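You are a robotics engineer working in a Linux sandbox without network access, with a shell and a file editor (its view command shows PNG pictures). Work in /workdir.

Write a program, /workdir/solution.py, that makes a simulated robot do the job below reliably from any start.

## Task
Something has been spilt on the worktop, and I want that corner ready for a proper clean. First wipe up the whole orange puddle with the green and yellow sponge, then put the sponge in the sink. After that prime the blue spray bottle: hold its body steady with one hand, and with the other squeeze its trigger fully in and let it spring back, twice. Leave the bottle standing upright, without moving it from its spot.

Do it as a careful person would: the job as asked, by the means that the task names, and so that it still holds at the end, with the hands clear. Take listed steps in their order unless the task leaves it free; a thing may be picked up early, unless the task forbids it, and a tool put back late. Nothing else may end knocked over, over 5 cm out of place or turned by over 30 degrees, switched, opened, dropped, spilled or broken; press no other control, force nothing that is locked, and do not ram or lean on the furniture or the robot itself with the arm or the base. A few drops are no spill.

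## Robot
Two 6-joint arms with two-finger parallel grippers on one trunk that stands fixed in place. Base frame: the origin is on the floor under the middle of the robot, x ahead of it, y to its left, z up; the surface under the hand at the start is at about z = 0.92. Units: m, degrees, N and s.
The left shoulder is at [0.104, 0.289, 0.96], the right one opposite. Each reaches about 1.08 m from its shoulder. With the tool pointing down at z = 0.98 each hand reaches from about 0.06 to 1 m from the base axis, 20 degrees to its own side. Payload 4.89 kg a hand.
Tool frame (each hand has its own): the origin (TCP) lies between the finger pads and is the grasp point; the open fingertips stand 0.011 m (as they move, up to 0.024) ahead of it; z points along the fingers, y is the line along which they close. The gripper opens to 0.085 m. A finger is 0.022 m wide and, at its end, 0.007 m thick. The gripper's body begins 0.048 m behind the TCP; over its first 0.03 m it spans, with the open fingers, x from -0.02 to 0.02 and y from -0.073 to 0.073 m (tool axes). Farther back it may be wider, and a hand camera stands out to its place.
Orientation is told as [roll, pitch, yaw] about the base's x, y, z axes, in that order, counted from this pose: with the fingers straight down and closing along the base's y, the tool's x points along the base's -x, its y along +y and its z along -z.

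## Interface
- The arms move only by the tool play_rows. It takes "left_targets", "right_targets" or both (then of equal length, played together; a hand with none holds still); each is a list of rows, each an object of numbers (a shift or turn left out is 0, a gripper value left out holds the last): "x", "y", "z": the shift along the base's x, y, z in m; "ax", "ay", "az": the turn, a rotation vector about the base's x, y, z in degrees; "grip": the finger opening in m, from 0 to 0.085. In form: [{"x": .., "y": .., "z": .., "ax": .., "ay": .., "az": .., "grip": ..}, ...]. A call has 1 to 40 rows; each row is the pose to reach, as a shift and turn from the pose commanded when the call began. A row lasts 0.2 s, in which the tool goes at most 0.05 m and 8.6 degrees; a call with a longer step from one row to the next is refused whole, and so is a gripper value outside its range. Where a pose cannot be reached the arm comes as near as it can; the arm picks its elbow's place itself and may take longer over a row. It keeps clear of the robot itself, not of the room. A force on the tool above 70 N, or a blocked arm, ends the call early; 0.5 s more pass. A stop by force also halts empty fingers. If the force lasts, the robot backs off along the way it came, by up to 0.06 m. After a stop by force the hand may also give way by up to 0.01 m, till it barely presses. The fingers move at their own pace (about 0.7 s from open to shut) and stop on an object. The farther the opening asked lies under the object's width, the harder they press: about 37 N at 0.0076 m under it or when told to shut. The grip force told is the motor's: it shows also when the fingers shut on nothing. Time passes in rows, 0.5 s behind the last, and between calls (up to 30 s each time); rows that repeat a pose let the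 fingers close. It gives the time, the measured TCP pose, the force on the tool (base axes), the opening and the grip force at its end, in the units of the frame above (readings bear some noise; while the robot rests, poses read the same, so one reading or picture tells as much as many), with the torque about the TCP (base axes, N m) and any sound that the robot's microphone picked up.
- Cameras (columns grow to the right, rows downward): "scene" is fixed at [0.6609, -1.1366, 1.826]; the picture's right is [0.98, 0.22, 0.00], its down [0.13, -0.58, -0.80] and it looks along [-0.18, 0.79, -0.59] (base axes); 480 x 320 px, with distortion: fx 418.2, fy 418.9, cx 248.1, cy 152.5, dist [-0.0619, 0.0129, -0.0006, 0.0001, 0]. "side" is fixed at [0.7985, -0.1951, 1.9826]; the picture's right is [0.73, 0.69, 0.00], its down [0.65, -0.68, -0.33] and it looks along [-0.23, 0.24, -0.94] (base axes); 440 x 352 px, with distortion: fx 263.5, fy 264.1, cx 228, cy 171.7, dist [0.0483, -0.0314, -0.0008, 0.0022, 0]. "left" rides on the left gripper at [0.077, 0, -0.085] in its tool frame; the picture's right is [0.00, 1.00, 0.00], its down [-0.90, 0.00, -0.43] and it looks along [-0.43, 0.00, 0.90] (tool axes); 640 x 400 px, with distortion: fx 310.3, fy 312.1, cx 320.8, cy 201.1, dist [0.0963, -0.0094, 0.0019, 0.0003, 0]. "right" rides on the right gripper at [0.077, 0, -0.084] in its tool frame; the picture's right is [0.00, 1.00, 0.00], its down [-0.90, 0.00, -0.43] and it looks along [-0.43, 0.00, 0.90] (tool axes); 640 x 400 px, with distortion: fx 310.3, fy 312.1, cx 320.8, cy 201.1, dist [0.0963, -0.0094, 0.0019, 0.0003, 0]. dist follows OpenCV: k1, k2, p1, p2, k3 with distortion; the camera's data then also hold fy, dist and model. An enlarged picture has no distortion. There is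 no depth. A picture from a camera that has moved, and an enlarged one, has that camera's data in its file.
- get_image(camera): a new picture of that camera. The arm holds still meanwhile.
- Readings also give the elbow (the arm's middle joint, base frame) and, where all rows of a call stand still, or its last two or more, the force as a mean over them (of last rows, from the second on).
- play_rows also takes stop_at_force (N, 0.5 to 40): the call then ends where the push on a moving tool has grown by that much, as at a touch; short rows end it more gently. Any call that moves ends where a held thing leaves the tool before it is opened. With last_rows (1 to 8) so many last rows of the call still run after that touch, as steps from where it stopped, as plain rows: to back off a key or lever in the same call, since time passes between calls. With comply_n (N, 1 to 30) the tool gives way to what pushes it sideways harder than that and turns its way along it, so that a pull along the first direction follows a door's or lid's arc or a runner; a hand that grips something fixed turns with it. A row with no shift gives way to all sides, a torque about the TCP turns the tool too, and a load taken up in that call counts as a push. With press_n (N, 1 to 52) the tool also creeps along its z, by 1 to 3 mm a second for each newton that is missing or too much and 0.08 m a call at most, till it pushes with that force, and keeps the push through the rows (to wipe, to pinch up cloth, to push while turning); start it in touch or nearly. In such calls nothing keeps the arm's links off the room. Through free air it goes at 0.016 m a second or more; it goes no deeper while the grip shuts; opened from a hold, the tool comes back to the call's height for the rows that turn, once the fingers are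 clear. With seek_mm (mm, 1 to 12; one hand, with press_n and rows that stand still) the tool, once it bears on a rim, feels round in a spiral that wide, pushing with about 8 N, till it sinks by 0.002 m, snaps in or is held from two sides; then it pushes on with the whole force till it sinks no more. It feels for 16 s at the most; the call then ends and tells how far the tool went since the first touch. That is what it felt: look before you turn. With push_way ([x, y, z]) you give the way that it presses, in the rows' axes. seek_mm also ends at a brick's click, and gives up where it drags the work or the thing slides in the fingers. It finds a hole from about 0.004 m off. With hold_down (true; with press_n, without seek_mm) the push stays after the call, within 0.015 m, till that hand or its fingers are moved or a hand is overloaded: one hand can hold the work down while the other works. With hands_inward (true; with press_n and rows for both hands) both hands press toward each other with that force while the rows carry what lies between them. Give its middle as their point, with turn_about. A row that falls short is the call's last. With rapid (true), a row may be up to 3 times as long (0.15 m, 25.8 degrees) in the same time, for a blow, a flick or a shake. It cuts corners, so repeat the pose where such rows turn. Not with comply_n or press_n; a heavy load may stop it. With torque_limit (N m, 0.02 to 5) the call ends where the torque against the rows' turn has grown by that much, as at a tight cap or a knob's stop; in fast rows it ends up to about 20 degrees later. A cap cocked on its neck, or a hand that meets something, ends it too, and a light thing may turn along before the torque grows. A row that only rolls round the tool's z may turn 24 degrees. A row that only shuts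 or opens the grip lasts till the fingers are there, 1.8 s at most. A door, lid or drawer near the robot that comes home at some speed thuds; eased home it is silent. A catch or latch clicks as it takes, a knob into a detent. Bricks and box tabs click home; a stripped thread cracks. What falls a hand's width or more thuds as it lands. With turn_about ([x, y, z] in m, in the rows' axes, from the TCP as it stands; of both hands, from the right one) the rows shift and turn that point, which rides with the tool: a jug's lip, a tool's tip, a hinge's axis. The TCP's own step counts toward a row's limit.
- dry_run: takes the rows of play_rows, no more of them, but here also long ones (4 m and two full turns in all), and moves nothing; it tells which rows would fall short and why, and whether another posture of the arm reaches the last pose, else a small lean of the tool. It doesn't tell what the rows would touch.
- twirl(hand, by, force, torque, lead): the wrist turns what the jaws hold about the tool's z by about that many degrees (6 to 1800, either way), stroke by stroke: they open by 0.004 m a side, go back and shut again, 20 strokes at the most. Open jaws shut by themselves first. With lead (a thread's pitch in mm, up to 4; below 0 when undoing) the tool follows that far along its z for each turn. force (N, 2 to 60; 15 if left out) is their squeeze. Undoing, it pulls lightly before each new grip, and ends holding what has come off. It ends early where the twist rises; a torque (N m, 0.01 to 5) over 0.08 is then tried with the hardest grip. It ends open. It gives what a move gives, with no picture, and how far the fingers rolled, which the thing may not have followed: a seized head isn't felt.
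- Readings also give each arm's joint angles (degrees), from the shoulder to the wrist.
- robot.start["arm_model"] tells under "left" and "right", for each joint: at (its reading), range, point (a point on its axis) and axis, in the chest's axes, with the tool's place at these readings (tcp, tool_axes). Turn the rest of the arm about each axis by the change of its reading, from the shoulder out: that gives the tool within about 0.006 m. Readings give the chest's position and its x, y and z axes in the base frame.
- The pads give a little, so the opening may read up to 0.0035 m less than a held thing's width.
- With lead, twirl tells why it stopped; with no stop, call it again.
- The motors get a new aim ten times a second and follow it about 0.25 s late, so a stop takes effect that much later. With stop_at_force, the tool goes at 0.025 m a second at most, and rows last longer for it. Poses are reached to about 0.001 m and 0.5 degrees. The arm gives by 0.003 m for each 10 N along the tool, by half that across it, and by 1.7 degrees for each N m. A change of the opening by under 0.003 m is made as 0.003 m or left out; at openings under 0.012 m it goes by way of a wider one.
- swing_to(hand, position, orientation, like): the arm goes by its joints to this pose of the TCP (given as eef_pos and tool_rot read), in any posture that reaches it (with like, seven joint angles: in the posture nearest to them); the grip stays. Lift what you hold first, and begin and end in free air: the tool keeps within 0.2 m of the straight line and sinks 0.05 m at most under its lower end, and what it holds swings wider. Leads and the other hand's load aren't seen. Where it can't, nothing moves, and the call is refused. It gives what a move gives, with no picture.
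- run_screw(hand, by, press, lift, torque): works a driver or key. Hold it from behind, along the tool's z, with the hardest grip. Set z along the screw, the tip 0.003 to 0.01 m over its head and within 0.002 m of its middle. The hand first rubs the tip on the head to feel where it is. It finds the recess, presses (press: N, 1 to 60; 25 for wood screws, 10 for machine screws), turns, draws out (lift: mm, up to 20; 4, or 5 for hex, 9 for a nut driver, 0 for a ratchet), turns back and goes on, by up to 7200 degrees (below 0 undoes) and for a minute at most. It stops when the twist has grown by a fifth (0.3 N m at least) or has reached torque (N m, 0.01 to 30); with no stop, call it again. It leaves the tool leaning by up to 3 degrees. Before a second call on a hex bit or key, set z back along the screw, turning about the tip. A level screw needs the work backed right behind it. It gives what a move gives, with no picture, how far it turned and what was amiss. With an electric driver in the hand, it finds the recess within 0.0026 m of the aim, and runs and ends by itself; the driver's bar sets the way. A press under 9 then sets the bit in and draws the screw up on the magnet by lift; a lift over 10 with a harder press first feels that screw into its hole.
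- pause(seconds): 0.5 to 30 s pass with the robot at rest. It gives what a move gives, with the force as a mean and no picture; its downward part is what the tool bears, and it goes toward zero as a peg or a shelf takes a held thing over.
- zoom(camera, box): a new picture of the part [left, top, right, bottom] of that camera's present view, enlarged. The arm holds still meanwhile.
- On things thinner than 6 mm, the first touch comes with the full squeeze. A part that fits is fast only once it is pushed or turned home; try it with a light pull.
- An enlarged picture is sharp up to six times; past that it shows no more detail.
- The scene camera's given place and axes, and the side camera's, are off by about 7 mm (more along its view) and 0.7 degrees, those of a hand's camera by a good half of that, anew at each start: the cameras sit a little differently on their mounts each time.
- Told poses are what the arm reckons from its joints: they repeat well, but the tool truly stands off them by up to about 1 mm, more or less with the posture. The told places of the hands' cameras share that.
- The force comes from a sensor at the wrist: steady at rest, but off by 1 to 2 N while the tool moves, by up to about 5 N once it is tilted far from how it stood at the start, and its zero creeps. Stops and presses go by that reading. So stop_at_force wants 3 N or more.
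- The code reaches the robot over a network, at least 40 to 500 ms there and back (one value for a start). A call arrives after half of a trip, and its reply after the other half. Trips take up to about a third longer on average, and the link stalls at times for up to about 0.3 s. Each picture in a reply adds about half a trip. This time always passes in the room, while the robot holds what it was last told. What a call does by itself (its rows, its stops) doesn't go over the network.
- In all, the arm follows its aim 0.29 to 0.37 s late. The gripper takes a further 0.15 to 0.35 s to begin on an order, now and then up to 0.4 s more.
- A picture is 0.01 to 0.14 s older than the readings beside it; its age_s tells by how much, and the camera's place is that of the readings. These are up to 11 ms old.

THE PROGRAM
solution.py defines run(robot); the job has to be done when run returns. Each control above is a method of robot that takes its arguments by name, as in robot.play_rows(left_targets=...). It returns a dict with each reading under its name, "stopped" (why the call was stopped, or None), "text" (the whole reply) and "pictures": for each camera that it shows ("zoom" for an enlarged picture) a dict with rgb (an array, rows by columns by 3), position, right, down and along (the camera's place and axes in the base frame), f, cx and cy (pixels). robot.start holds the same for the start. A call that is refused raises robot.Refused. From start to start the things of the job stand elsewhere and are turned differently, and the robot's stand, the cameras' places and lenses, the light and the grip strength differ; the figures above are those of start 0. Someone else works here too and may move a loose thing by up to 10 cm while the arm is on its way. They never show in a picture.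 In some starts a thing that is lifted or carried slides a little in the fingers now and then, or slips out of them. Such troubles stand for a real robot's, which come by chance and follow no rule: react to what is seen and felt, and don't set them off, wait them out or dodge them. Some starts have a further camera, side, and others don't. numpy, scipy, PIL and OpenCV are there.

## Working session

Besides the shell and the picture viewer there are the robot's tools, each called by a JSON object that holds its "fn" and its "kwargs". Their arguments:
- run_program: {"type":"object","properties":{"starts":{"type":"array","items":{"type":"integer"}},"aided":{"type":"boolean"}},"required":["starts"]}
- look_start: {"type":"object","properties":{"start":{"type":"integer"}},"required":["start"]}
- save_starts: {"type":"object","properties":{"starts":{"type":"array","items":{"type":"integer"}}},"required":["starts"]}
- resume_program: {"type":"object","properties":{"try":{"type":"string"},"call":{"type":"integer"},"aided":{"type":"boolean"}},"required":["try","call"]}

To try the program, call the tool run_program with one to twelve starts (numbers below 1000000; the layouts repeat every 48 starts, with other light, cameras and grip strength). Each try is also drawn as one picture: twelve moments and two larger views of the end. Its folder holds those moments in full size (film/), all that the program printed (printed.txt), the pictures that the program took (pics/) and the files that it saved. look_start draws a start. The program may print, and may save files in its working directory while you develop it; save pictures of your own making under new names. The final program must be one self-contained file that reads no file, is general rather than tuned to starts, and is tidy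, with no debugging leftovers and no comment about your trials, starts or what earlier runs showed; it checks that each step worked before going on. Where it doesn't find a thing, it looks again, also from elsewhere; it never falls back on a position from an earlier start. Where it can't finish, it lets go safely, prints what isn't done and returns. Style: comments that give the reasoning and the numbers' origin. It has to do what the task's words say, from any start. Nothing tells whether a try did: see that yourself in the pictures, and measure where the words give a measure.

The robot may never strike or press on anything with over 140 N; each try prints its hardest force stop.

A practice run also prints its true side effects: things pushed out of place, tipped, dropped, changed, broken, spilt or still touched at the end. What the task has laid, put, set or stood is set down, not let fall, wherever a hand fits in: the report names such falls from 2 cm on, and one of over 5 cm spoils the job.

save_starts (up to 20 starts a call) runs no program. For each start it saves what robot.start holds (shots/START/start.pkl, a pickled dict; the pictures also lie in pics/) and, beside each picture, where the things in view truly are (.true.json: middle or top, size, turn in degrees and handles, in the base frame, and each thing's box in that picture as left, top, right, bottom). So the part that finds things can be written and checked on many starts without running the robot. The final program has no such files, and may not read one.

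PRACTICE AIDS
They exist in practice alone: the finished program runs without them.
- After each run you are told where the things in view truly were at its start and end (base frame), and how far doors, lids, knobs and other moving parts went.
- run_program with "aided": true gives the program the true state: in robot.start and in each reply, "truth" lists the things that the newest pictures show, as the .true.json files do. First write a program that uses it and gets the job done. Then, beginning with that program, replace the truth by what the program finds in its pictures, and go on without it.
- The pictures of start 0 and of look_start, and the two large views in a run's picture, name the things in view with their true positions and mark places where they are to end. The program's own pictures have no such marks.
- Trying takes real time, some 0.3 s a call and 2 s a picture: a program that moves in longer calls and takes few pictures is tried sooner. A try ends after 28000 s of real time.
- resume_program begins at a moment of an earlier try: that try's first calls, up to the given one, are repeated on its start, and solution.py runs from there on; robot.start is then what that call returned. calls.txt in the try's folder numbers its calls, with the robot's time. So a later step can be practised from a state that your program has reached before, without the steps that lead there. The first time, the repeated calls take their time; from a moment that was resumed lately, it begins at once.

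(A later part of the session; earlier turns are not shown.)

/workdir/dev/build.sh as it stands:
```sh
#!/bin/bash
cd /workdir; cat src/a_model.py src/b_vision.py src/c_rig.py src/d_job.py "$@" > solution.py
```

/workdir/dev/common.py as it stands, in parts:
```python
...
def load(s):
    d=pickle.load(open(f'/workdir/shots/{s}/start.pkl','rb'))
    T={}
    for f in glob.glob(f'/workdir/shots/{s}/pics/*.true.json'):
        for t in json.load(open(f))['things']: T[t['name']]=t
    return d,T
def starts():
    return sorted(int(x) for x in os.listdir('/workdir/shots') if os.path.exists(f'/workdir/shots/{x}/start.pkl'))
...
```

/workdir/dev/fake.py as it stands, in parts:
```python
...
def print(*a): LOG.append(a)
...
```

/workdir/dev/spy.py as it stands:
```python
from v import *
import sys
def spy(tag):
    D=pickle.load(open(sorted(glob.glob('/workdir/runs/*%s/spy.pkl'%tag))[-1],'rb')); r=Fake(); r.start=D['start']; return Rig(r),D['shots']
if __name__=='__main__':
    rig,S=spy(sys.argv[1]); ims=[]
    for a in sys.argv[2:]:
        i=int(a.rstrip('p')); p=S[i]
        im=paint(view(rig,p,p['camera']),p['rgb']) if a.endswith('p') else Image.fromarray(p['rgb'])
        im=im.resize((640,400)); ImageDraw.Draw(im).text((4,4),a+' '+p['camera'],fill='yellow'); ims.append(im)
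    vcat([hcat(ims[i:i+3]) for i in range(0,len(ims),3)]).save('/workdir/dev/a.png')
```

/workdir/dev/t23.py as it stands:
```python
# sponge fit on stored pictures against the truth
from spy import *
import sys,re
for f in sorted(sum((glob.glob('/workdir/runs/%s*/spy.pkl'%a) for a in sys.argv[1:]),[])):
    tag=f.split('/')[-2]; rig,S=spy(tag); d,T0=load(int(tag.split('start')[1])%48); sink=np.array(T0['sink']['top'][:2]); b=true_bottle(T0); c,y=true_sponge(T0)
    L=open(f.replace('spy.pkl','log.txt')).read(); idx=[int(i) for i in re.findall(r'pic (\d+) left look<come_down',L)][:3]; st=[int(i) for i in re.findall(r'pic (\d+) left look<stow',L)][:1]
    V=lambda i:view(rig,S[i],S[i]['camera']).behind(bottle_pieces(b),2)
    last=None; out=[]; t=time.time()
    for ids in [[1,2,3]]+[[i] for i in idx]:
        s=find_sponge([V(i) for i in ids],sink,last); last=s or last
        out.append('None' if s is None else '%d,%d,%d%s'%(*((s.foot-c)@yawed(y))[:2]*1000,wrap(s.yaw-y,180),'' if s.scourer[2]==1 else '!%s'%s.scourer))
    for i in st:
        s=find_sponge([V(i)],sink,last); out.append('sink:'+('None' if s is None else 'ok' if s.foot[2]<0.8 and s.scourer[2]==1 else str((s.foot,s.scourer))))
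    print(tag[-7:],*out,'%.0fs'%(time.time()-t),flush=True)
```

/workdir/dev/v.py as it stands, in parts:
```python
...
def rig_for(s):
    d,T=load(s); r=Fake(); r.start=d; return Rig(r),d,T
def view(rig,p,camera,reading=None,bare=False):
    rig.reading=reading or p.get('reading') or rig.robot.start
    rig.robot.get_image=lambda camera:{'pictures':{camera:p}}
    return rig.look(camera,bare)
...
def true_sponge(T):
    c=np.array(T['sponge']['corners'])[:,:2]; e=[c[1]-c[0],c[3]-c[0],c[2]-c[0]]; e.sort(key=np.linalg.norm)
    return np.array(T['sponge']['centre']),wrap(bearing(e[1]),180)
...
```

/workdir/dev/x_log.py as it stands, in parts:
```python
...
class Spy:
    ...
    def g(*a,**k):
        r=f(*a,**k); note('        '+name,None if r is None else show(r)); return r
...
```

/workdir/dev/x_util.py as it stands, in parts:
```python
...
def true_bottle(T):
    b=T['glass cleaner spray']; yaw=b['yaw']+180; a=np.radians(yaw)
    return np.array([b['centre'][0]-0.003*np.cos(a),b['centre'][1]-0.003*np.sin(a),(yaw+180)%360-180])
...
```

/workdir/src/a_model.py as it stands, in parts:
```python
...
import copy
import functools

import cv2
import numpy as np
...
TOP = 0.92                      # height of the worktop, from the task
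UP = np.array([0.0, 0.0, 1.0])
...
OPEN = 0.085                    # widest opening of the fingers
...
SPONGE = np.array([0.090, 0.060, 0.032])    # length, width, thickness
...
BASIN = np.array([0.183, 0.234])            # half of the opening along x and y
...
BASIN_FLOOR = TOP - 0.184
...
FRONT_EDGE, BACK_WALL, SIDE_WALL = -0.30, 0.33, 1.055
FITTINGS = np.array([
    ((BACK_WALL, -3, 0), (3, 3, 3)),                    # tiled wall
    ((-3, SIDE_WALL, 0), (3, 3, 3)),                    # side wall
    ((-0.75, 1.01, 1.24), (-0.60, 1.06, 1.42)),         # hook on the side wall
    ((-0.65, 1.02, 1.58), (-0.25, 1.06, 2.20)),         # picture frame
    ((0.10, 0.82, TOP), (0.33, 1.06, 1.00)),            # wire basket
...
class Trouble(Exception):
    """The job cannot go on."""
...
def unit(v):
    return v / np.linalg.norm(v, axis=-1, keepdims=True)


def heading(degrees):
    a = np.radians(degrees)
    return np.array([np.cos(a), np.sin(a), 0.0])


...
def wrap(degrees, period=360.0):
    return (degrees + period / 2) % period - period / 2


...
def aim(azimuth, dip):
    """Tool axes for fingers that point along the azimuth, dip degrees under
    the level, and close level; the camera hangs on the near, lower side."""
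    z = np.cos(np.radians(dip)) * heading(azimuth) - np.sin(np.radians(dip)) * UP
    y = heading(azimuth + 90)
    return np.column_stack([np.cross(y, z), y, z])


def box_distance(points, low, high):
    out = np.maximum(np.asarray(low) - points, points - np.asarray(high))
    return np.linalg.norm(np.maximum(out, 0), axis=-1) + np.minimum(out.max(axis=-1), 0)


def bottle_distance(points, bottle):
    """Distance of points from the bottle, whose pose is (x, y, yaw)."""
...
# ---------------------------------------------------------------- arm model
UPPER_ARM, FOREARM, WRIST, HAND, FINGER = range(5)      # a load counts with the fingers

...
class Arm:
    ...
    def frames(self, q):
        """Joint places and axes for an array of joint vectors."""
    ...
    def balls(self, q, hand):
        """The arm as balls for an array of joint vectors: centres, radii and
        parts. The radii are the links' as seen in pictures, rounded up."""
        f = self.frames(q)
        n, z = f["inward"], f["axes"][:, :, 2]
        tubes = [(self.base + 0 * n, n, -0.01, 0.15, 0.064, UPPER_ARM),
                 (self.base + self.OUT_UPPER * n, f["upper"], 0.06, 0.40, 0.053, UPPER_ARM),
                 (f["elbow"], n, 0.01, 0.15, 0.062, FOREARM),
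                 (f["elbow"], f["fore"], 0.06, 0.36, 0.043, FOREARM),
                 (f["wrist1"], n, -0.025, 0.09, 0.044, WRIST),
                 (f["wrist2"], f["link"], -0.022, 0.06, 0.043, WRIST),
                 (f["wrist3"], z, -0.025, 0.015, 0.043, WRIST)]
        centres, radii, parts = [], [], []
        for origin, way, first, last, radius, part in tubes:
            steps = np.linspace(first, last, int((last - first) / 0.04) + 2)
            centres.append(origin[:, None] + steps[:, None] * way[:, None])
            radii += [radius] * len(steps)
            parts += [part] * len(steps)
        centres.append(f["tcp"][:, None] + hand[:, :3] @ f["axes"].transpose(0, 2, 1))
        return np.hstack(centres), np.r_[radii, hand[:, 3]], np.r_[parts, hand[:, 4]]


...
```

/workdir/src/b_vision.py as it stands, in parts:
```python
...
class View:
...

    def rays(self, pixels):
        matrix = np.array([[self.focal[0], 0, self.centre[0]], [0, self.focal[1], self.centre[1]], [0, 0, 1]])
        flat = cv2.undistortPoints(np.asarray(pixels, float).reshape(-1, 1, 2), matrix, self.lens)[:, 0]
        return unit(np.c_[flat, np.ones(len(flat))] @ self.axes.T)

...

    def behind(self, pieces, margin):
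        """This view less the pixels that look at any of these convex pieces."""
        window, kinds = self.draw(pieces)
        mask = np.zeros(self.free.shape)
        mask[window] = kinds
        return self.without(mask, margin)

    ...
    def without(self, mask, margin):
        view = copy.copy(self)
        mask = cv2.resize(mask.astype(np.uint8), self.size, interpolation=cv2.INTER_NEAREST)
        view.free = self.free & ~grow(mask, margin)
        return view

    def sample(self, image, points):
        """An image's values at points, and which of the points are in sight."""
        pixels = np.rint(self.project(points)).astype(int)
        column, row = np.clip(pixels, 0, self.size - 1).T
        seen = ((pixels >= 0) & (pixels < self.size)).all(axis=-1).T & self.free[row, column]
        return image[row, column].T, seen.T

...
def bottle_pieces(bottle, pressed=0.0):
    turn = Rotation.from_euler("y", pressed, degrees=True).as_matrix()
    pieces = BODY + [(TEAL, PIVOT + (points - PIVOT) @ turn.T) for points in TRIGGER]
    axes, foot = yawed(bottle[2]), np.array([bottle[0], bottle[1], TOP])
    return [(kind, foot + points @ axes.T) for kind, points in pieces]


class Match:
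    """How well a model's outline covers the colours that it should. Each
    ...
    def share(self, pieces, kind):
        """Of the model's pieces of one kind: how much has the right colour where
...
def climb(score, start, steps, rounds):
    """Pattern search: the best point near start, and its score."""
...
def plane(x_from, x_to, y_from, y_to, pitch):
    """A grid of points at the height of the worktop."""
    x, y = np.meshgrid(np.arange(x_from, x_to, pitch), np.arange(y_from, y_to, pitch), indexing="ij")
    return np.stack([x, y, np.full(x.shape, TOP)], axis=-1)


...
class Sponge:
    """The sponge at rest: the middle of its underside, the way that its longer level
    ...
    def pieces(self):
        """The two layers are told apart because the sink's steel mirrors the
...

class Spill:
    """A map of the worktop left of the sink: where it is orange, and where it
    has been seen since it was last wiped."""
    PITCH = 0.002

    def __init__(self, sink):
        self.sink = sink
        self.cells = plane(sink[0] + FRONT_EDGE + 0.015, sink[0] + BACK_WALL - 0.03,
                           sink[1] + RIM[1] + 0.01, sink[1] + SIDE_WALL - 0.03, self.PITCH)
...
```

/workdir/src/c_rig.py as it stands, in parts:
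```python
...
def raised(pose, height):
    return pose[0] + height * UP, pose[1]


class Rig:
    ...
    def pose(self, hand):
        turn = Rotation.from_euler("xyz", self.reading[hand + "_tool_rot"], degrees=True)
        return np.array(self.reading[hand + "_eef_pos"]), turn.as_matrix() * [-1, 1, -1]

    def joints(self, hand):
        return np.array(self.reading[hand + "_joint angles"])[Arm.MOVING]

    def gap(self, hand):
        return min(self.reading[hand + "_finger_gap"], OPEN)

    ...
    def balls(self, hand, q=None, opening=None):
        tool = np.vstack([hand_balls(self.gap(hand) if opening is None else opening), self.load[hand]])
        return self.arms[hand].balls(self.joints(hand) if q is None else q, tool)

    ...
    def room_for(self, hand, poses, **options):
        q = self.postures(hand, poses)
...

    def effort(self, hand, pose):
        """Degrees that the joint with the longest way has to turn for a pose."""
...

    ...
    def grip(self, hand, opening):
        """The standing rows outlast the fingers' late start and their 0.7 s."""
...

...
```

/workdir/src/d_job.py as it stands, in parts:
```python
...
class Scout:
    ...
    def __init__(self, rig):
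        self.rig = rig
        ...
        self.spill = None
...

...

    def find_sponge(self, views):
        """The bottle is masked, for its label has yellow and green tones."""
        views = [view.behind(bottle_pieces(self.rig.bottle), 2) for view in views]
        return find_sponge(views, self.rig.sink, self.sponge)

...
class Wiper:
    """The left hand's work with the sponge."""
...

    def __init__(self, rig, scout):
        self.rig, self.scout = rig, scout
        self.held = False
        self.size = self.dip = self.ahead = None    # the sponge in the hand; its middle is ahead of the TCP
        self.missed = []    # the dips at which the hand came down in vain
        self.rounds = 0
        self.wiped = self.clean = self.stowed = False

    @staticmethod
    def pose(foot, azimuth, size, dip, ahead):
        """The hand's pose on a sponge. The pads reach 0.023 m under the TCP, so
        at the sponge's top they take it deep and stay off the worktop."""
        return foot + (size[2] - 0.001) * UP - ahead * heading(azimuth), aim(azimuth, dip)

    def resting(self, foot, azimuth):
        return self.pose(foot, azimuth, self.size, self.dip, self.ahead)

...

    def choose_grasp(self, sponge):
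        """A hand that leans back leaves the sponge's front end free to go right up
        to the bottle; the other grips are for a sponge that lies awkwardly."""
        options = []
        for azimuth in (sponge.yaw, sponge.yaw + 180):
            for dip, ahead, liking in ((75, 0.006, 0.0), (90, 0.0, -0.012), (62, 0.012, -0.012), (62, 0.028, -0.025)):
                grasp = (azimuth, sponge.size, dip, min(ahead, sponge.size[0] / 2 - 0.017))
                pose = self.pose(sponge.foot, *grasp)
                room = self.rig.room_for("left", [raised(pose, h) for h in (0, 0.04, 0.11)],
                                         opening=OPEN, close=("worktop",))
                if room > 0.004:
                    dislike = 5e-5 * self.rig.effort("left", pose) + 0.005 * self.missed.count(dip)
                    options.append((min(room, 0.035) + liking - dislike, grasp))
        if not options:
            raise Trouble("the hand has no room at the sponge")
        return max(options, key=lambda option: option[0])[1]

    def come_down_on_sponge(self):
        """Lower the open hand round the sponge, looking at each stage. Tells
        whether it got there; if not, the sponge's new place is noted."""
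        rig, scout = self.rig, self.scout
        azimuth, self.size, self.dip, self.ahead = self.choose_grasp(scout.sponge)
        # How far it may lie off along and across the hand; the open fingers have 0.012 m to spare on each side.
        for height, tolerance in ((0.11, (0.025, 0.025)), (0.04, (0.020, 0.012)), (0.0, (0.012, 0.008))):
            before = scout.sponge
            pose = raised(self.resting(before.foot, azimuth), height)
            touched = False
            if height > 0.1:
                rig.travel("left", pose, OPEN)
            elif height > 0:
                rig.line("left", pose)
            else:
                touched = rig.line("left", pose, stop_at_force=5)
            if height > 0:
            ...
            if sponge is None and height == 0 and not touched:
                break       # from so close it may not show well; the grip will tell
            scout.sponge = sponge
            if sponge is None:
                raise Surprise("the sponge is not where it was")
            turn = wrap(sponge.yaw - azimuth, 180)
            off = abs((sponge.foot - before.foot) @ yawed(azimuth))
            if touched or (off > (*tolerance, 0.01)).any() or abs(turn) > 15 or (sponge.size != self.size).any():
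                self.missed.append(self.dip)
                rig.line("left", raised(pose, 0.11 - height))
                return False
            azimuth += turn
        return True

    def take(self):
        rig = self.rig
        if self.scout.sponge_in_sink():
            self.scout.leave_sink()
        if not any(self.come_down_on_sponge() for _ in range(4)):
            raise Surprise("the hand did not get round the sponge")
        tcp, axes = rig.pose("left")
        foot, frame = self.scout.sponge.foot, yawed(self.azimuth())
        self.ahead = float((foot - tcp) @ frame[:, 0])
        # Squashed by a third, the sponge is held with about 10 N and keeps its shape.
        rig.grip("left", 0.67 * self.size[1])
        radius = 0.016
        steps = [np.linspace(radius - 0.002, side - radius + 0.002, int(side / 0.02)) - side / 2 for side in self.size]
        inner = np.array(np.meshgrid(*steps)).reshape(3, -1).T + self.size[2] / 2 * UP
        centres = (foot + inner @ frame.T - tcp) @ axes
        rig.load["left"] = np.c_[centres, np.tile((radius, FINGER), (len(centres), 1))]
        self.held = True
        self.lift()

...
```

```bash
cd /workdir && grep "blocked" runs/016_start25/log.txt | head -2 | cut -c100-400; grep -l blocked runs/*/log.txt; grep "TRUE glass cleaner spray (" runs/016_start25/log.txt | awk '{print $5,$6,$7,$8,$9}' | tr '\n' ' '; cd dev; cat > t25.py <<'EOF'
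from spy import *
import re
rig,S=spy('016_start25'); d,T0=load(25); b=true_bottle(T0); rig.sink=np.array(T0['sink']['top'][:2]); rig.bottle=b
L=open('/workdir/runs/016_start25/log.txt').read(); idx=[int(i) for i in re.findall(r'pic (\d+) left look<come_down',L)]
for i in idx[:4]+idx[-4:-1]:
    rig.reading=S[i]['reading']; C,r,part=rig.balls('left'); g=bottle_distance(C,b)[0]-r; k=g.argmin()
    print(i,np.round(rig.pose('left')[0],3),rig.joints('left'),'gap',g[k].round(3),'part',part[k],k,C[0][k].round(3),r[k],'elbow',rig.reading['left_elbow'],rig.arms['left'].frames(rig.joints('left'))['elbow'].round(3))
print([(i,p['camera']) for i,p in enumerate(S)][:24])
EOF
python3 t25.py; ls ../runs/016_start25/film
```

```text
, -0.2] gap 0.0851 0.0 stopped in row 3 (left hand): the arm was blocked (forearm on something outside); the commanded pose is now the measured one
, -0.2] gap 0.0851 0.0 stopped in row 3 (left hand): the arm was blocked (forearm on something outside); the commanded pose is now the measured one
runs/016_start25/log.txt
([0.585, 0.215, 1.055], -27.0, 0) ([0.584, 0.215, 1.055], -27.0, 1) ([0.585, 0.215, 1.055], -27.0, 0) ([0.584, 0.215, 1.055], -27.0, 1) ([0.585, 0.215, 1.055], -27.0, 0) ([0.585, 0.214, 1.055], -27.0, 0) ([0.59, 0.223, 1.056], -27.0, 4) ([0.585, 0.214, 1.055], -26.0, 0) 5 [0.666 0.034 1.061] [ 28.   48.3  31.7  59.4 108.8 139.3] gap 0.064 part 1.0 25 [0.519 0.168 1.279] 0.043 elbow [0.3369, 0.2652, 1.243] [[0.337 0.265 1.243]]
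7 [0.642 0.069 1.061] [ 26.7  39.9  46.7  66.2 109.9 138.3] gap 0.078 part 1.0 26 [0.521 0.18  1.301] 0.043 elbow [0.2999, 0.2909, 1.2861] [[0.3   0.291 1.286]]
9 [0.643 0.069 0.99 ] [ 26.5  40.3  56.3  76.2 109.4 137.9] gap 0.025 part 2.0 30 [0.663 0.14  1.239] 0.044 elbow [0.3031, 0.291, 1.2843] [[0.303 0.291 1.284]]
10 [0.646 0.067 0.991] [ 26.6  40.3  56.2  77.  109.3 138.9] gap 0.026 part 2.0 30 [0.662 0.139 1.24 ] 0.044 elbow [0.3031, 0.291, 1.2843] [[0.303 0.291 1.284]]
69 [0.643 0.068 1.061] [ 26.6  40.1  46.3  66.  109.4 138. ] gap 0.077 part 1.0 26 [0.523 0.181 1.301] 0.043 elbow [0.302, 0.2911, 1.2848] [[0.302 0.291 1.285]]
71 [0.645 0.069 0.991] [ 26.4  40.9  55.2  75.1 109.3 139.5] gap 0.028 part 1.0 29 [0.627 0.131 1.243] 0.043 elbow [0.3059, 0.29, 1.2811] [[0.306 0.29  1.281]]
72 [0.644 0.068 0.952] [ 26.6  41.5  59.9  80.9 109.7 138.3] gap 0.008 part 2.0 30 [0.663 0.138 1.201] 0.044 elbow [0.3092, 0.287, 1.278] [[0.309 0.288 1.278]]
[(0, 'right'), (1, 'left'), (2, 'left'), (3, 'right'), (4, 'right'), (5, 'left'), (6, 'right'), (7, 'left'), (8, 'right'), (9, 'left'), (10, 'left'), (11, 'right'), (12, 'left'), (13, 'right'), (14, 'left'), (15, 'left'), (16, 'right'), (17, 'left'), (18, 'right'), (19, 'left'), (20, 'left'), (21, 'right'), (22, 'scene'), (23, 'side')]
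00_0s.png
01_22s.png
02_37s.png
03_57s.png
04_72s.png
05_89s.png
06_110s.png
07_123s.png
08_145s.png
09_174s.png
10_196s.png
11_222s.png
```

```bash
cd /workdir && python3 - <<'EOF'
p='src/a_model.py'; s=open(p).read()
s=s.replace("UPPER_ARM, FOREARM, WRIST, HAND, FINGER = range(5)      # a load counts with the fingers","UPPER_ARM, FOREARM, FLANK, WRIST, HAND, FINGER = range(6)       # a load counts with the fingers")
s=s.replace('''parts. The radii are the links' as seen in pictures, rounded up."""''','''parts. The radii are the links' as seen in pictures, rounded up. With its
        flanks, the forearm counts as wide as the housings at its ends all along."""''')
s=s.replace('''                 (f["wrist1"], n, -0.025, 0.09, 0.044, WRIST),
                 (f["wrist2"], f["link"], -0.022, 0.06, 0.043, WRIST),
                 (f["wrist3"], z, -0.025, 0.015, 0.043, WRIST)]''','''                 (f["elbow"] - 0.028 * n, f["fore"], 0.04, 0.39, 0.046, FLANK),
                 (f["elbow"] + 0.028 * n, f["fore"], 0.04, 0.39, 0.046, FLANK),
                 (f["wrist1"], n, -0.028, 0.09, 0.044, WRIST),
                 (f["wrist2"], f["link"], -0.026, 0.06, 0.043, WRIST),
                 (f["wrist3"], z, -0.026, 0.015, 0.043, WRIST)]''')
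open(p,'w').write(s)
EOF
cd dev; python3 t25.py | head -7 | cut -c1-110; cat > t26.py <<'EOF'
# which grips have room, for the layouts' sponges and displaced ones
from v import *
exec(open('/workdir/src/d_job.py').read())
import sys
def grips(rig,hand,foot,yaw,ways):
    out=[]
    for az in (yaw,yaw+180):
        for dip,ahead,skew in ways:
            pose=Wiper.pose(foot,az+skew,SPONGE,dip,ahead)
            out.append((round(1000*rig.room_for(hand,[raised(pose,h) for h in (0,0.04,0.11)],opening=OPEN,close=('worktop',),alone=True)),round(wrap(az)),dip,ahead,skew))
    return max(out)
A=[(75,.006,0),(90,0,0),(62,.012,0),(62,.028,0)]
B=[(d,a,s) for d,a in ((75,.006),(90,0),(62,.012),(62,.028),(50,.02),(105,0),(120,-0.01),(75,.028),(75,-.02),(90,.025),(90,-.025)) for s in (0,)]
C=[(d,a,s) for d,a,_ in B for s in (0,-20,20)]
g=np.random.default_rng(1); R=[]
for n in starts():
    rig,d,T=rig_for(n); rig.sink=np.array(T['sink']['top'][:2]); b=rig.bottle=true_bottle(T); c,y=true_sponge(T); c[2]=TOP
    r=grips(rig,'left',c,y,A)
    if r[0]<25: print(n,r,grips(rig,'left',c,y,B),grips(rig,'left',c,y,C),'R',grips(rig,'right',c,y,A))
    k=0
    while k<8:
        sp=Sponge(c+g.uniform(0.03,0.1)*heading(g.uniform(0,360)),y+g.uniform(-45,45),SPONGE,UP); P=sp.pieces()[1][1]
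        if (P[:,0]>rig.sink[0]-0.29).all() and (P[:,1]>rig.sink[1]+0.25).all() and box_distance(P[:,None]-np.r_[rig.sink,0],FITTINGS[:,0],FITTINGS[:,1]).min()>0.02 and bottle_distance(P,b).min()>0.02:
            k+=1; R.append([grips(rig,'left',sp.foot,sp.yaw,W)[0] for W in (A,B,C)]+[grips(rig,'right',sp.foot,sp.yaw,W)[0] for W in (A,C)])
R=np.array(R); print(len(R),(R>6).mean(0),(R[:,[0,3]].max(1)>6).mean(),(R.max(1)>6).mean(),rig.arms['left'].base)
EOF
OMP_NUM_THREADS=1 python3 t26.py
```

```text
5 [0.666 0.034 1.061] [ 28.   48.3  31.7  59.4 108.8 139.3] gap 0.047 part 2.0 34 [0.52  0.199 1.277] 0.046 el
7 [0.642 0.069 1.061] [ 26.7  39.9  46.7  66.2 109.9 138.3] gap 0.067 part 2.0 35 [0.522 0.211 1.3  ] 0.046 el
9 [0.643 0.069 0.99 ] [ 26.5  40.3  56.3  76.2 109.4 137.9] gap 0.011 part 2.0 38 [0.628 0.161 1.244] 0.046 el
10 [0.646 0.067 0.991] [ 26.6  40.3  56.2  77.  109.3 138.9] gap 0.011 part 2.0 38 [0.627 0.16  1.244] 0.046 e
69 [0.643 0.068 1.061] [ 26.6  40.1  46.3  66.  109.4 138. ] gap 0.066 part 2.0 35 [0.523 0.212 1.3  ] 0.046 e
71 [0.645 0.069 0.991] [ 26.4  40.9  55.2  75.1 109.3 139.5] gap 0.011 part 2.0 38 [0.631 0.16  1.244] 0.046 e
72 [0.644 0.068 0.952] [ 26.6  41.5  59.9  80.9 109.7 138.3] gap -0.019 part 2.0 38 [0.629 0.159 1.209] 0.046 
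9 (18, -38, 75, 0.006, 0) (20, 142, 105, 0, 0) (20, 142, 105, 0, 0) R (56, 142, 62, 0.028, 0)
12 (9, -166, 62, 0.028, 0) (9, -166, 62, 0.028, 0) (15, 14, 120, -0.01, -20) R (70, 14, 90, 0, 0)
14 (17, -172, 62, 0.028, 0) (32, 8, 50, 0.02, 0) (38, 8, 62, 0.028, -20) R (70, 8, 90, 0, 0)
21 (15, -152, 62, 0.028, 0) (25, -152, 50, 0.02, 0) (25, -152, 50, 0.02, 0) R (61, 28, 90, 0, 0)
24 (11, -71, 62, 0.028, 0) (31, -71, 50, 0.02, 0) (33, -71, 62, 0.028, -20) R (44, 109, 75, 0.006, 0)
25 (-19, 107, 62, 0.028, 0) (-6, 107, 50, 0.02, 0) (19, 107, 50, 0.02, -20) R (63, 107, 62, 0.028, 0)
30 (1, 79, 62, 0.028, 0) (7, 79, 50, 0.02, 0) (27, 79, 50, 0.02, 20) R (70, 79, 90, 0, 0)
376 [0.91489362 0.94680851 0.98670213 0.92021277 0.95478723] 0.9867021276595744 1.0 [0.06   0.42   0.9599]
```

```bash
cd /workdir/dev && python3 spy.py 016_start45 44 44p 46 46p 51 52
```

```text
(no output)
```

View /workdir/dev/a.png

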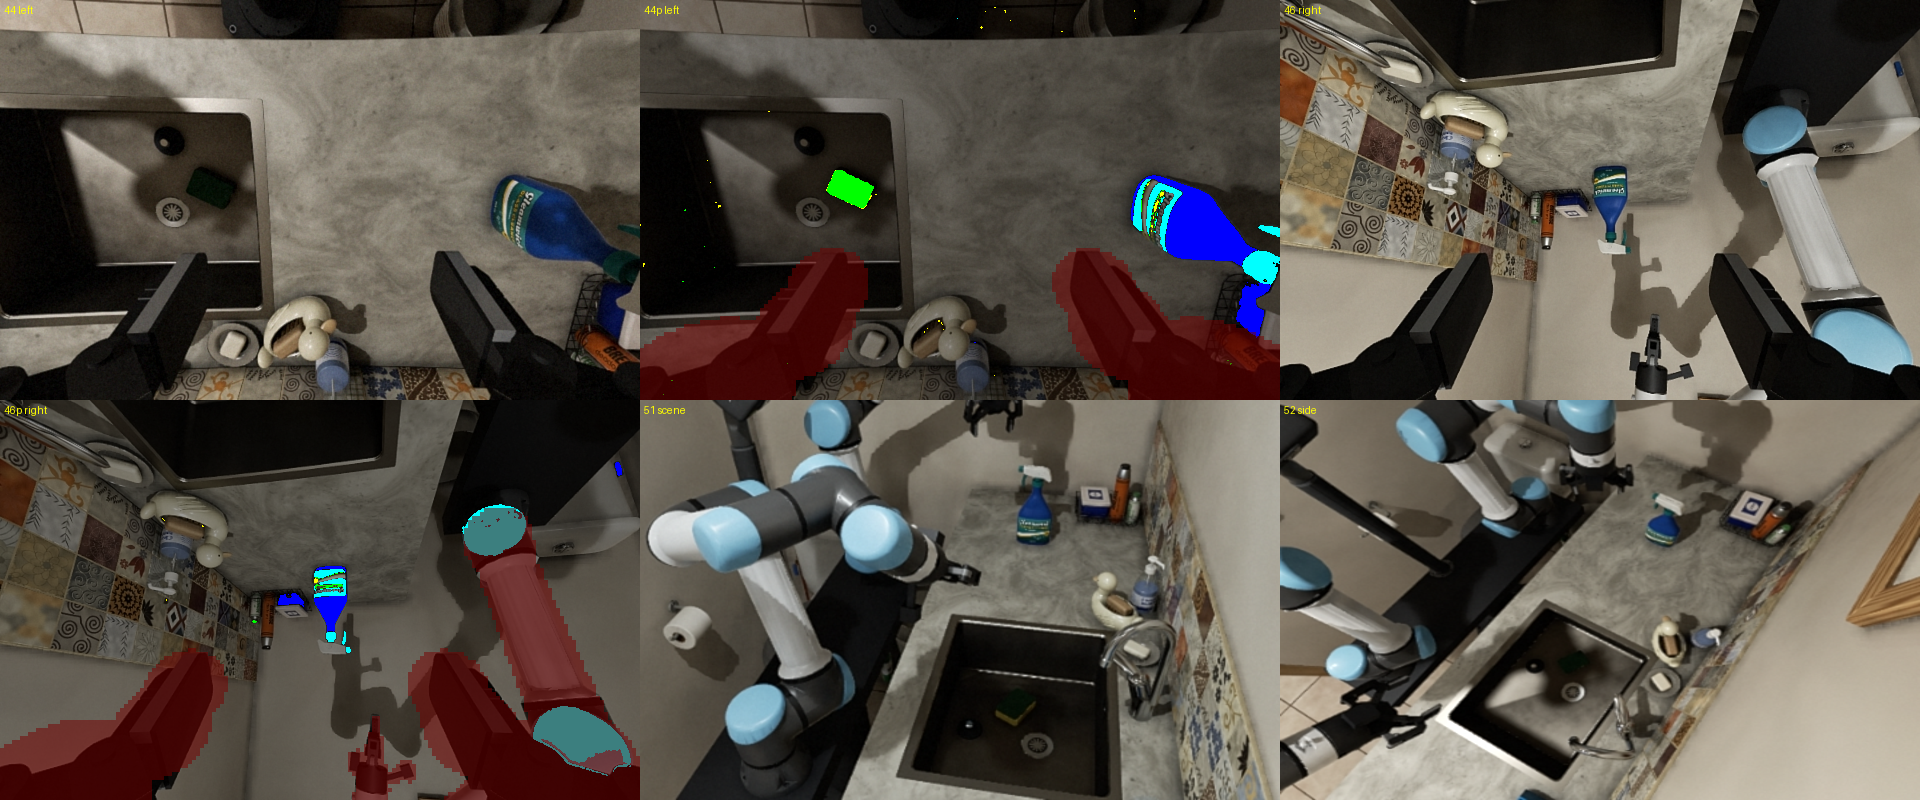

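```bash
cd /workdir && python3 - <<'EOF'
p='src/b_vision.py'; s=open(p).read()
a=s.index("    def rays(self"); b=s.index("    def behind(self")
s=s[:a]+'''    def rays(self):
        """The lines of sight of every fourth pixel, as rows by columns by 3."""
        pixels = np.stack(np.meshgrid(*(4 * np.arange(n) + 1.5 for n in self.size // 4)), -1)
        matrix = np.array([[self.focal[0], 0, self.centre[0]], [0, self.focal[1], self.centre[1]], [0, 0, 1]])
        flat = cv2.undistortPoints(pixels.reshape(-1, 1, 2), matrix, self.lens)[:, 0]
        return unit(np.c_[flat, np.ones(len(flat))] @ self.axes.T).reshape(*pixels.shape[:2], 3)

    def behind_balls(self, centres, radii):
        """This view less the pixels that look at any of these balls."""
        offsets = centres - self.origin
        square = (offsets ** 2).sum(axis=1) - radii ** 2
        outside = square > 0.02 ** 2        # leaves out the camera's own housing
        return self.without((self.rays() @ offsets[outside].T > np.sqrt(square[outside])).any(axis=-1), 0)

    def into(self, sink):
        """This view less the pixels that do not look in through the sink's opening."""
        rays = self.rays()
        at_rim = self.origin + rays * max(self.origin[2] - TOP, 0) / np.maximum(-rays[..., 2:], 1e-3)
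        return self.without((abs(at_rim[..., :2] - sink) > BASIN).any(axis=-1), 0)

'''+s[b:]
a=s.index("def find_sponge"); b=s.index("class Spill")
s=s[:a]+'''def fit_sponge(match, place, last):
    """The sponge that fits best near a place, on whichever face, and its score. The
    search also starts from where it was last, as from close by little of it shows."""
    fits = []
    for size, scourer, odds in Sponge.LYING:
        def lying(pose):
            return Sponge((pose[0], pose[1], place[2]), pose[2], size, scourer)

        def score(pose):
            return match(lying(pose).pieces())

        seeds = sorted(((place[0], place[1], yaw) for yaw in range(0, 180, 30)), key=score)[-3:]
        seeds += [] if last is None else [(last.foot[0], last.foot[1], last.yaw)]
        rough = max((climb(score, seed, (0.008, 0.008, 12), 2) for seed in seeds), key=lambda fit: fit[1])[0]
        pose, value = climb(score, rough, (0.004, 0.004, 6), 4)
        fits.append((lying(pose), odds * value))
    return max(fits, key=lambda fit: fit[1])


def find_sponge(views, sink, last=None):
    """The sponge, on the worktop or on the sink's floor, or None."""
    grid = plane(sink[0] + FRONT_EDGE, sink[0] + BACK_WALL, sink[1] - 0.4, sink[1] + SIDE_WALL, 0.005)
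    in_basin = (abs(grid[..., :2] - sink) < BASIN).all(axis=-1)
    levels = []
    for places, possible, sights in ((grid, ~in_basin, views),
                                     (grid + (BASIN_FLOOR - TOP) * UP, in_basin, [view.into(sink) for view in views])):
        samples = [view.sample(view.green | view.yellow, places + 0.02 * UP) for view in sights]
        votes = cv2.blur(possible * sum(seen * (ours - 0.2) for ours, seen in samples), (11, 11))
        levels.append((votes.max(), places[np.unravel_index(votes.argmax(), votes.shape)], sights))
    most, near, _ = max(levels, key=lambda level: level[0])
    fits = []
    for votes, place, sights in levels:     # by the rim, one view may speak for both levels
        if votes > 0.25 * most:
            match = Match(sights, sponge_table, near)
            fits.append((*fit_sponge(match, place, last), match))
    if not fits:
        return None
    sponge, _, match = max(fits, key=lambda fit: fit[1])
    shares, judged = np.transpose([match.share(sponge.pieces(), kind) for kind in (Sponge.GREEN, Sponge.YELLOW)])
    return sponge if shares @ judged > 0.7 * judged.sum() and judged.sum() > 15 else None


'''+s[b:]
open(p,'w').write(s)

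p='src/d_job.py'; s=open(p).read()
a=s.index("    def __init__(self, rig, scout):\n        self.rig, self.scout = rig, scout\n        self.held"); 
s=s[:a].rstrip('\n')+'''
    # Grips: the fingers' dip, how far the sponge's middle is ahead of the TCP, and what
    # the grip is liked less than the best, in m of gap. A hand that leans back leaves
    # the sponge's front end free to go right up to the bottle; the other grips, and
    # a skew (which the closing pads undo), are for a sponge that lies awkwardly.
    GRIPS = ((75, 0.006, 0.0), (90, 0.0, 0.012), (62, 0.012, 0.012), (62, 0.028, 0.022), (50, 0.020, 0.024))

'''+s[a:]
s=s.replace('''    def pose(foot, azimuth, size, dip, ahead):''','''    def pose(foot, azimuth, size, dip, ahead, skew=0):''').replace("ahead * heading(azimuth), aim(azimuth, dip)\n\n    def resting","ahead * heading(azimuth), aim(azimuth + skew, dip)\n\n    def resting")
a=s.index("    def choose_grasp"); b=s.index("        # How far it may lie off")
s=s[:a]+'''    def choose_grasp(self, sponge):
        """The azimuth, dip, ahead and skew that leave the arm most room."""
        options = []
        for azimuth, skew, (dip, ahead, dislike) in itertools.product(
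                (sponge.yaw, sponge.yaw + 180), (0, -20, 20), self.GRIPS):
            grasp = azimuth, dip, min(ahead, sponge.size[0] / 2 - 0.017), skew
            pose = self.pose(sponge.foot, azimuth, sponge.size, *grasp[1:])
            room = self.rig.room_for("left", [raised(pose, h) for h in (0, 0.04, 0.11)],
                                     opening=OPEN, close=("worktop",))
            if room > 0.004:
                dislike += 7e-4 * abs(skew) + 5e-5 * self.rig.effort("left", pose) + 0.005 * self.missed.count(dip)
                options.append((min(room, 0.035) + min(room, 0.02) - dislike, grasp))   # tight gaps count double
        if not options:
            raise Trouble("the hand has no room at the sponge")
        return max(options, key=lambda option: option[0])[1]

    def come_down_on_sponge(self):
        """Lower the open hand round the sponge, looking at each stage. Tells
        whether it got there; if not, the sponge's new place is noted."""
        rig, scout = self.rig, self.scout
        self.size = scout.sponge.size
        azimuth, self.dip, self.ahead, skew = self.choose_grasp(scout.sponge)
'''+s[b:]
s=s.replace("pose = raised(self.resting(before.foot, azimuth), height)","pose = raised(self.pose(before.foot, azimuth, self.size, self.dip, self.ahead, skew), height)")
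s=s.replace('''        self.ahead = float((foot - tcp) @ frame[:, 0])
''','''        self.ahead = float((foot - tcp) @ frame[:, 0])
        foot = np.r_[tcp[:2], foot[2]] + self.ahead * frame[:, 0]       # the closing pads bring it in line
''')
open(p,'w').write(s)
p='src/a_model.py'; s=open(p).read()
s=s.replace("import functools\n","import functools\nimport itertools\n")
open(p,'w').write(s)
EOF
grep -n "\.rays(" src/*.py dev/*.py | head; cd dev; cat > t27.py <<'EOF'
from spy import *
import re
rig,S=spy('016_start45'); d,T0=load(45); b=true_bottle(T0); sink=np.array(T0['sink']['top'][:2])
V=lambda i:view(rig,S[i],S[i]['camera']).behind(bottle_pieces(b),2)
sh=lambda s:None if s is None else (s.foot.round(3),round(wrap(s.yaw,180)),s.scourer)
for ids in ([44,45,46],[44],[45],[47,49,50,51,52]): t=time.time(); print(ids,sh(find_sponge([V(i) for i in ids],sink)),time.time()-t)
rig,S=spy('016_start25'); d,T0=load(25); b=true_bottle(T0); sink=np.array(T0['sink']['top'][:2])
print(sh(find_sponge([V(len(S)-1)],sink)))
EOF
export OMP_NUM_THREADS=1; python3 t27.py; (python3 t23.py 012 013 > f0a.txt 2>&1 & python3 t23.py 014 015 > f0b.txt 2>&1; wait); cat f0a.txt f0b.txt | awk '{printf "%s %s %s %s %s | ", $1,$2,$5,$6,$7}'
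```

```text
src/b_vision.py:57:        return self.without((self.rays() @ offsets[outside].T > np.sqrt(square[outside])).any(axis=-1), 0)
src/b_vision.py:61:        rays = self.rays()
[44, 45, 46] (array([ 0.545, -0.099,  0.736]), 63, array([0, 0, 1])) 0.6463074684143066
[44] (array([ 0.543, -0.098,  0.736]), 63, array([0, 0, 1])) 0.2337198257446289
[45] (array([ 0.546, -0.1  ,  0.736]), 63, array([0, 0, 1])) 0.5214934349060059
[47, 49, 50, 51, 52] (array([ 0.548, -0.096,  0.736]), 63, array([0, 0, 1])) 0.6116087436676025
(array([0.527, 0.059, 0.92 ]), -52, array([0, 0, 1]))
_start0 0,0,0 0,-1,0 sink:ok 2s | _start1 4,-3,1 0,0,0 sink:ok 3s | start14 -1,4,0 -2,0,0 sink:ok 3s | _start3 -3,-1,0 0,-1,0 sink:ok 3s | _start4 -4,2,1 0,1,0 sink:ok 3s | _start5 0,-1,0 0,0,0 sink:ok 3s | _start6 1,2,1 0,0,0 sink:ok 3s | _start7 0,-2,0 0,0,0 sink:ok 3s | start57 0,7,2 1,0,0 sink:ok 3s | start58 2,-1,0 0,0,0 sink:ok 3s | start59 1,0,-1 0,0,0 sink:ok 3s | start60 5,0,-2 -1,1,0 sink:ok 3s | start61 1,0,-1 0,0,0 sink:ok 3s | start63 0,-2,0 0,0,0 sink:ok 3s | start64 -1,1,0 1,1,0 sink:ok 4s | start65 0,-1,-1 0,0,0 3s  | start66 1,2,0 0,1,0 sink:ok 3s | start67 5,0,-1 0,1,0 sink:ok 4s | start68 -1,1,0 0,0,0 sink:ok 3s | start69 0,0,0 0,0,1 3s  | start65 0,-2,0 0,0,0 sink:ok 3s | start69 0,0,0 0,0,2 sink:ok 3s | start70 6,2,0 0,0,0 sink:ok 3s | start71 5,-1,0 0,0,0 sink:ok 3s | start72 3,4,0 0,1,0 sink:ok 3s | start73 1,0,0 -1,-1,0 sink:ok 3s | start74 2,1,0 0,1,0 sink:ok 3s | start75 -4,0,0 0,0,1 sink:ok 4s | start76 0,0,1 0,0,0 sink:ok 3s | start77 3,0,0 0,0,0 sink:ok 3s | start78 1,-2,1 1,0,0 sink:ok 3s | start80 4,-1,0 1,0,0 sink:ok 3s | _start2 0,0,0 0,0,0 sink:ok 3s | start31 0,0,0 0,1,0 sink:ok 3s | start34 -2,-2,0 0,0,0 sink:ok 3s | start36 0,-5,-1 2,0,0 2s  | 
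```

```bash
cd /workdir && python3 - <<'EOF'
p='src/d_job.py'; s=open(p).read()
s=s.replace("                self.missed.append(self.dip)\n","                self.missed[self.dip] += 0.02 if touched else 0.005\n")
s=s.replace("        self.missed = []    # the dips at which the hand came down in vain\n","        self.missed = {grip[0]: 0.0 for grip in self.GRIPS}     # a dip that failed is liked less\n")
s=s.replace("0.005 * self.missed.count(dip)","self.missed[dip]")
open(p,'w').write(s)
EOF
cat > dev/all.sh <<'EOF'
#!/bin/bash
cd /workdir/dev; export OMP_NUM_THREADS=1; L=$(python3 -c "from common import *; print(*starts())"); A=$(echo $L | cut -d' ' -f1-24); B=$(echo $L | cut -d' ' -f25-)
timeout 560 python3 fake.py $1 $A > f0a.txt 2>&1 & timeout 560 python3 fake.py $1 $B > f0b.txt 2>&1; wait
cat f0a.txt f0b.txt | sed "s/ | All done.//; s/left0.0% //; s/far0.000 //; s/ | put back.*/ back/; s/ | $1 | / /; s/pics[0-9]* //; s/strokes/s/; s/cpu[0-9]* //; s/ | plan / /; s/0.022, 0.085/./; s/[(),']//g" | cut -c1-190
EOF
chmod +x dev/all.sh; dev/all.sh 0
```

```text
0 t146 s2 minb0.010 high0.21 left 180 30 0.022 0.065 -90 0 10
1 t145 s2 minb0.010 high0.13 right 0 40 . -90 0 20
2 t204 s2 minb0.012 high0.14 far0.030 right 180 24 0.032 0.085 90 0 20 back
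3 t164 s2 minb0.006 high0.20 left 0 24 . -90 0 40
4 t 81 s3 minb0.086 high0.12 | Stopping: the hand has no room in the sink. | Not done: put the sponge in the sink; prime the bottle and leave it on its spot.
5 t160 s2 minb0.012 high0.18 left 180 24 . -90 0 10
6 t164 s3 minb0.011 high0.26 right 0 24 . -90 0 20
7 t169 s2 minb0.012 high0.12 right 0 24 . 90 0 20
8 t144 s2 minb0.012 high0.14 right 180 30 0.042 0.085 90 0 20
9 t157 s2 minb0.011 high0.17 left 0 24 . -90 0 30
10 t144 s2 minb0.012 high0.23 right 0 24 . -90 0 20
11 t145 s2 minb0.012 high0.23 right 180 24 . 90 0 20
12 t161 s2 minb0.006 high0.13 right 0 24 . 90 0 40
13 t 68 s2 minb0.066 high0.12 | Stopping: the hand has no room in the sink. | Not done: put the sponge in the sink; prime the bottle and leave it on its spot.
14 t289 s11 left0.1% minb-0.005 high0.12 right 180 24 . -90 -10 40
15 t143 s2 minb0.004 high0.12 left 180 24 . -90 -10 20
16 t145 s2 minb0.006 high0.15 left 0 30 0.032 0.085 90 0 40
17 t 81 s2 minb0.037 high0.12 | Stopping: the hand has no room in the sink. | Not done: put the sponge in the sink; prime the bottle and leave it on its spot.
18 t164 s2 minb0.012 high0.34 left 180 24 . -90 0 10
19 t147 s2 minb0.012 high0.13 right 180 24 . 90 0 10
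20 t159 s2 minb0.012 high0.14 left 180 24 . -90 0 10
21 t 96 s2 minb0.013 high0.12 | Stopping: the hand has no room in the sink. | Not done: put the sponge in the sink; prime the bottle and leave it on its spot.
22 t150 s2 minb0.010 high0.14 right 180 24 . 90 0 20
23 t159 s2 minb0.015 high0.23 right 0 30 0.032 0.085 -90 0 20
24 t 82 s3 minb0.032 high0.12 | Stopping: the hand has no room in the sink. | Not done: put the sponge in the sink; prime the bottle and leave it on its spot.
25 t152 s2 minb0.012 high0.22 left 0 30 . 90 0 20
26 t145 s2 minb0.012 high0.22 right 180 24 . 90 0 20
27 t162 s3 minb0.015 high0.15 right 0 30 0.032 0.085 -90 0 20
28 t147 s2 minb0.015 high0.15 right 0 30 0.032 0.085 -90 0 20
29 t150 s2 minb0.012 high0.25 left 0 24 . 90 0 20
30 t176 s3 minb0.015 high0.12 left 0 40 0.032 0.085 -90 0 20
31 t198 s2 minb0.012 high0.13 right 180 24 0.032 0.085 90 0 20 back
32 t154 s2 minb-0.003 high0.31 left 0 24 . -90 -20 20
33 t153 s2 minb0.011 high0.24 left 0 30 . 90 0 30
34 t143 s2 minb0.004 high0.15 left 180 50 0.032 0.045 -90 -10 20
35 t142 s2 minb0.015 high0.40 left 0 30 0.032 0.085 90 0 20
36 t206 s2 minb0.000 high0.12 left 0 50 0.042 0.085 90 0 20 back
37 t148 s2 minb0.012 high0.26 right 180 24 . 90 0 20
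38 t148 s2 minb0.012 high0.12 left 180 24 . -90 0 10
40 t162 s3 minb0.010 high0.17 left 180 24 . -90 0 10
41 t152 s2 minb0.012 high0.19 right 0 24 . -90 0 20
42 t148 s2 minb0.012 high0.16 right 180 24 . 90 0 20
43 t144 s2 minb0.012 high0.14 right 180 24 . 90 0 20
44 t160 s2 minb0.012 high0.16 right 180 24 . 90 0 20
45 t171 s3 minb0.007 high0.16 left 0 50 0.032 0.065 -90 0 20
46 t145 s2 minb0.012 high0.15 left 180 24 . -90 0 10
47 t147 s2 minb0.004 high0.24 right 180 24 . 90 10 20
```

```bash
cd /workdir/dev; cat > t28.py <<'EOF'
from v import *
exec(open('/workdir/src/d_job.py').read())
import sys
def best(rig,dip,ahead,leans,rolls,xs,ys):
    tcp,axes=Wiper.pose(np.zeros(3),0,SPONGE,dip,ahead); radius=0.016
    steps=[np.linspace(radius-0.002,side-radius+0.002,int(side/0.02))-side/2 for side in SPONGE]
    inner=np.array(np.meshgrid(*steps)).reshape(3,-1).T+SPONGE[2]/2*UP; c=(inner-tcp)@axes; rig.load['left']=np.c_[c,np.tile((radius,FINGER),(len(c),1))]
    out=[]
    for lean in leans:
      for roll in rolls:
        for x in xs:
          for y in ys:
            for az in range(0,360,20):
                foot=np.r_[rig.sink+(x,y),BASIN_FLOOR+0.045*np.sin(np.radians(abs(lean)))+0.03*np.sin(np.radians(abs(roll)))]
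                tcp,axes=Wiper.pose(foot,az,SPONGE,dip,ahead); turn=Rotation.from_rotvec(lean*axes[:,1]+roll*heading(az),degrees=True).as_matrix()
                pose=foot+turn@(tcp-foot),turn@axes
                r=rig.room_for('left',[pose],opening=OPEN,close=('worktop',),alone=True)
                if r>-0.02: r=rig.room_for('left',[raised(pose,h) for h in np.linspace(0,0.27,6)],opening=OPEN,close=('worktop',),alone=True)
                out.append((round(r*1000),lean,roll,round(float(x),2),round(float(y),2),az))
    return max(out)
for n in map(int,sys.argv[1:]):
    rig,d,T=rig_for(n); rig.sink=np.array(T['sink']['top'][:2]); b=rig.bottle=true_bottle(T)
    xs=np.arange(-0.12,0.121,0.04); ys=np.arange(-0.16,0.161,0.04)
    for dip,ahead in ((75,0.006),(50,0.02)):
        print(n,(b[:2]-rig.sink).round(2),dip,best(rig,dip,ahead,(0,),(0,),xs,ys),best(rig,dip,ahead,(-12,12),(0,),xs,ys),best(rig,dip,ahead,(-24,24),(0,),xs,ys),best(rig,dip,ahead,(-12,0,12),(-15,15),xs,ys),flush=True)
EOF
export OMP_NUM_THREADS=1; python3 t28.py 4 13 17 > f0a.txt & python3 t28.py 21 24 14 > f0b.txt; wait; cat f0a.txt f0b.txt
```

```text
4 [-0.09  0.32] 75 (9, 0, 0, -0.04, -0.08, 340) (5, -12, 0, 0.0, 0.0, 20) (20, 24, 0, -0.08, -0.08, 160) (21, 12, 15, -0.08, -0.12, 220)
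4 [-0.09  0.32] 50 (3, 0, 0, -0.08, 0.12, 80) (8, 12, 0, -0.04, 0.08, 40) (21, 24, 0, -0.08, -0.12, 300) (15, 12, -15, 0.0, 0.04, 60)
13 [-0.19  0.3 ] 75 (-1, 0, 0, -0.08, -0.12, 40) (4, -12, 0, -0.04, -0.08, 40) (8, -24, 0, 0.0, -0.08, 40) (13, -12, -15, -0.04, -0.08, 60)
13 [-0.19  0.3 ] 50 (-7, 0, 0, 0.0, 0.04, 240) (6, 12, 0, -0.04, -0.08, 40) (-1, 24, 0, -0.08, -0.12, 40) (14, 12, -15, -0.04, -0.08, 60)
17 [-0.18  0.31] 75 (0, 0, 0, 0.04, 0.12, 240) (12, -12, 0, -0.04, 0.12, 220) (3, -24, 0, -0.04, 0.04, 240) (15, -12, 15, 0.0, 0.08, 220)
17 [-0.18  0.31] 50 (2, 0, 0, -0.08, 0.12, 200) (13, 12, 0, 0.0, 0.08, 240) (-1, 24, 0, 0.08, 0.12, 300) (18, 12, 15, 0.0, 0.08, 220)
21 [-0.22  0.48] 75 (9, 0, 0, -0.04, -0.08, 340) (5, -12, 0, 0.0, 0.0, 20) (19, 24, 0, -0.08, -0.08, 160) (16, 12, 15, -0.08, -0.12, 240)
21 [-0.22  0.48] 50 (3, 0, 0, -0.08, 0.12, 80) (7, 12, 0, 0.0, 0.0, 20) (14, 24, 0, -0.08, -0.12, 300) (11, 12, 15, 0.0, 0.04, 20)
24 [-0.16  0.4 ] 75 (6, 0, 0, -0.08, -0.08, 300) (12, -12, 0, -0.08, 0.12, 60) (18, -24, 0, -0.04, 0.12, 60) (15, 12, 15, -0.08, -0.08, 240)
24 [-0.16  0.4 ] 50 (2, 0, 0, -0.04, 0.16, 60) (11, 12, 0, -0.08, 0.12, 60) (19, 24, 0, -0.08, -0.08, 300) (20, 12, -15, 0.0, 0.04, 60)
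14 [-0.21  0.55] 75 (57, 0, 0, -0.04, -0.12, 240) (64, 12, 0, 0.0, -0.08, 320) (56, 24, 0, 0.0, -0.08, 240) (65, 12, -15, -0.04, -0.12, 320)
14 [-0.21  0.55] 50 (31, 0, 0, 0.04, 0.08, 60) (65, 12, 0, -0.04, 0.16, 100) (66, 24, 0, -0.04, -0.12, 240) (57, 12, 15, -0.04, 0.16, 80)
```

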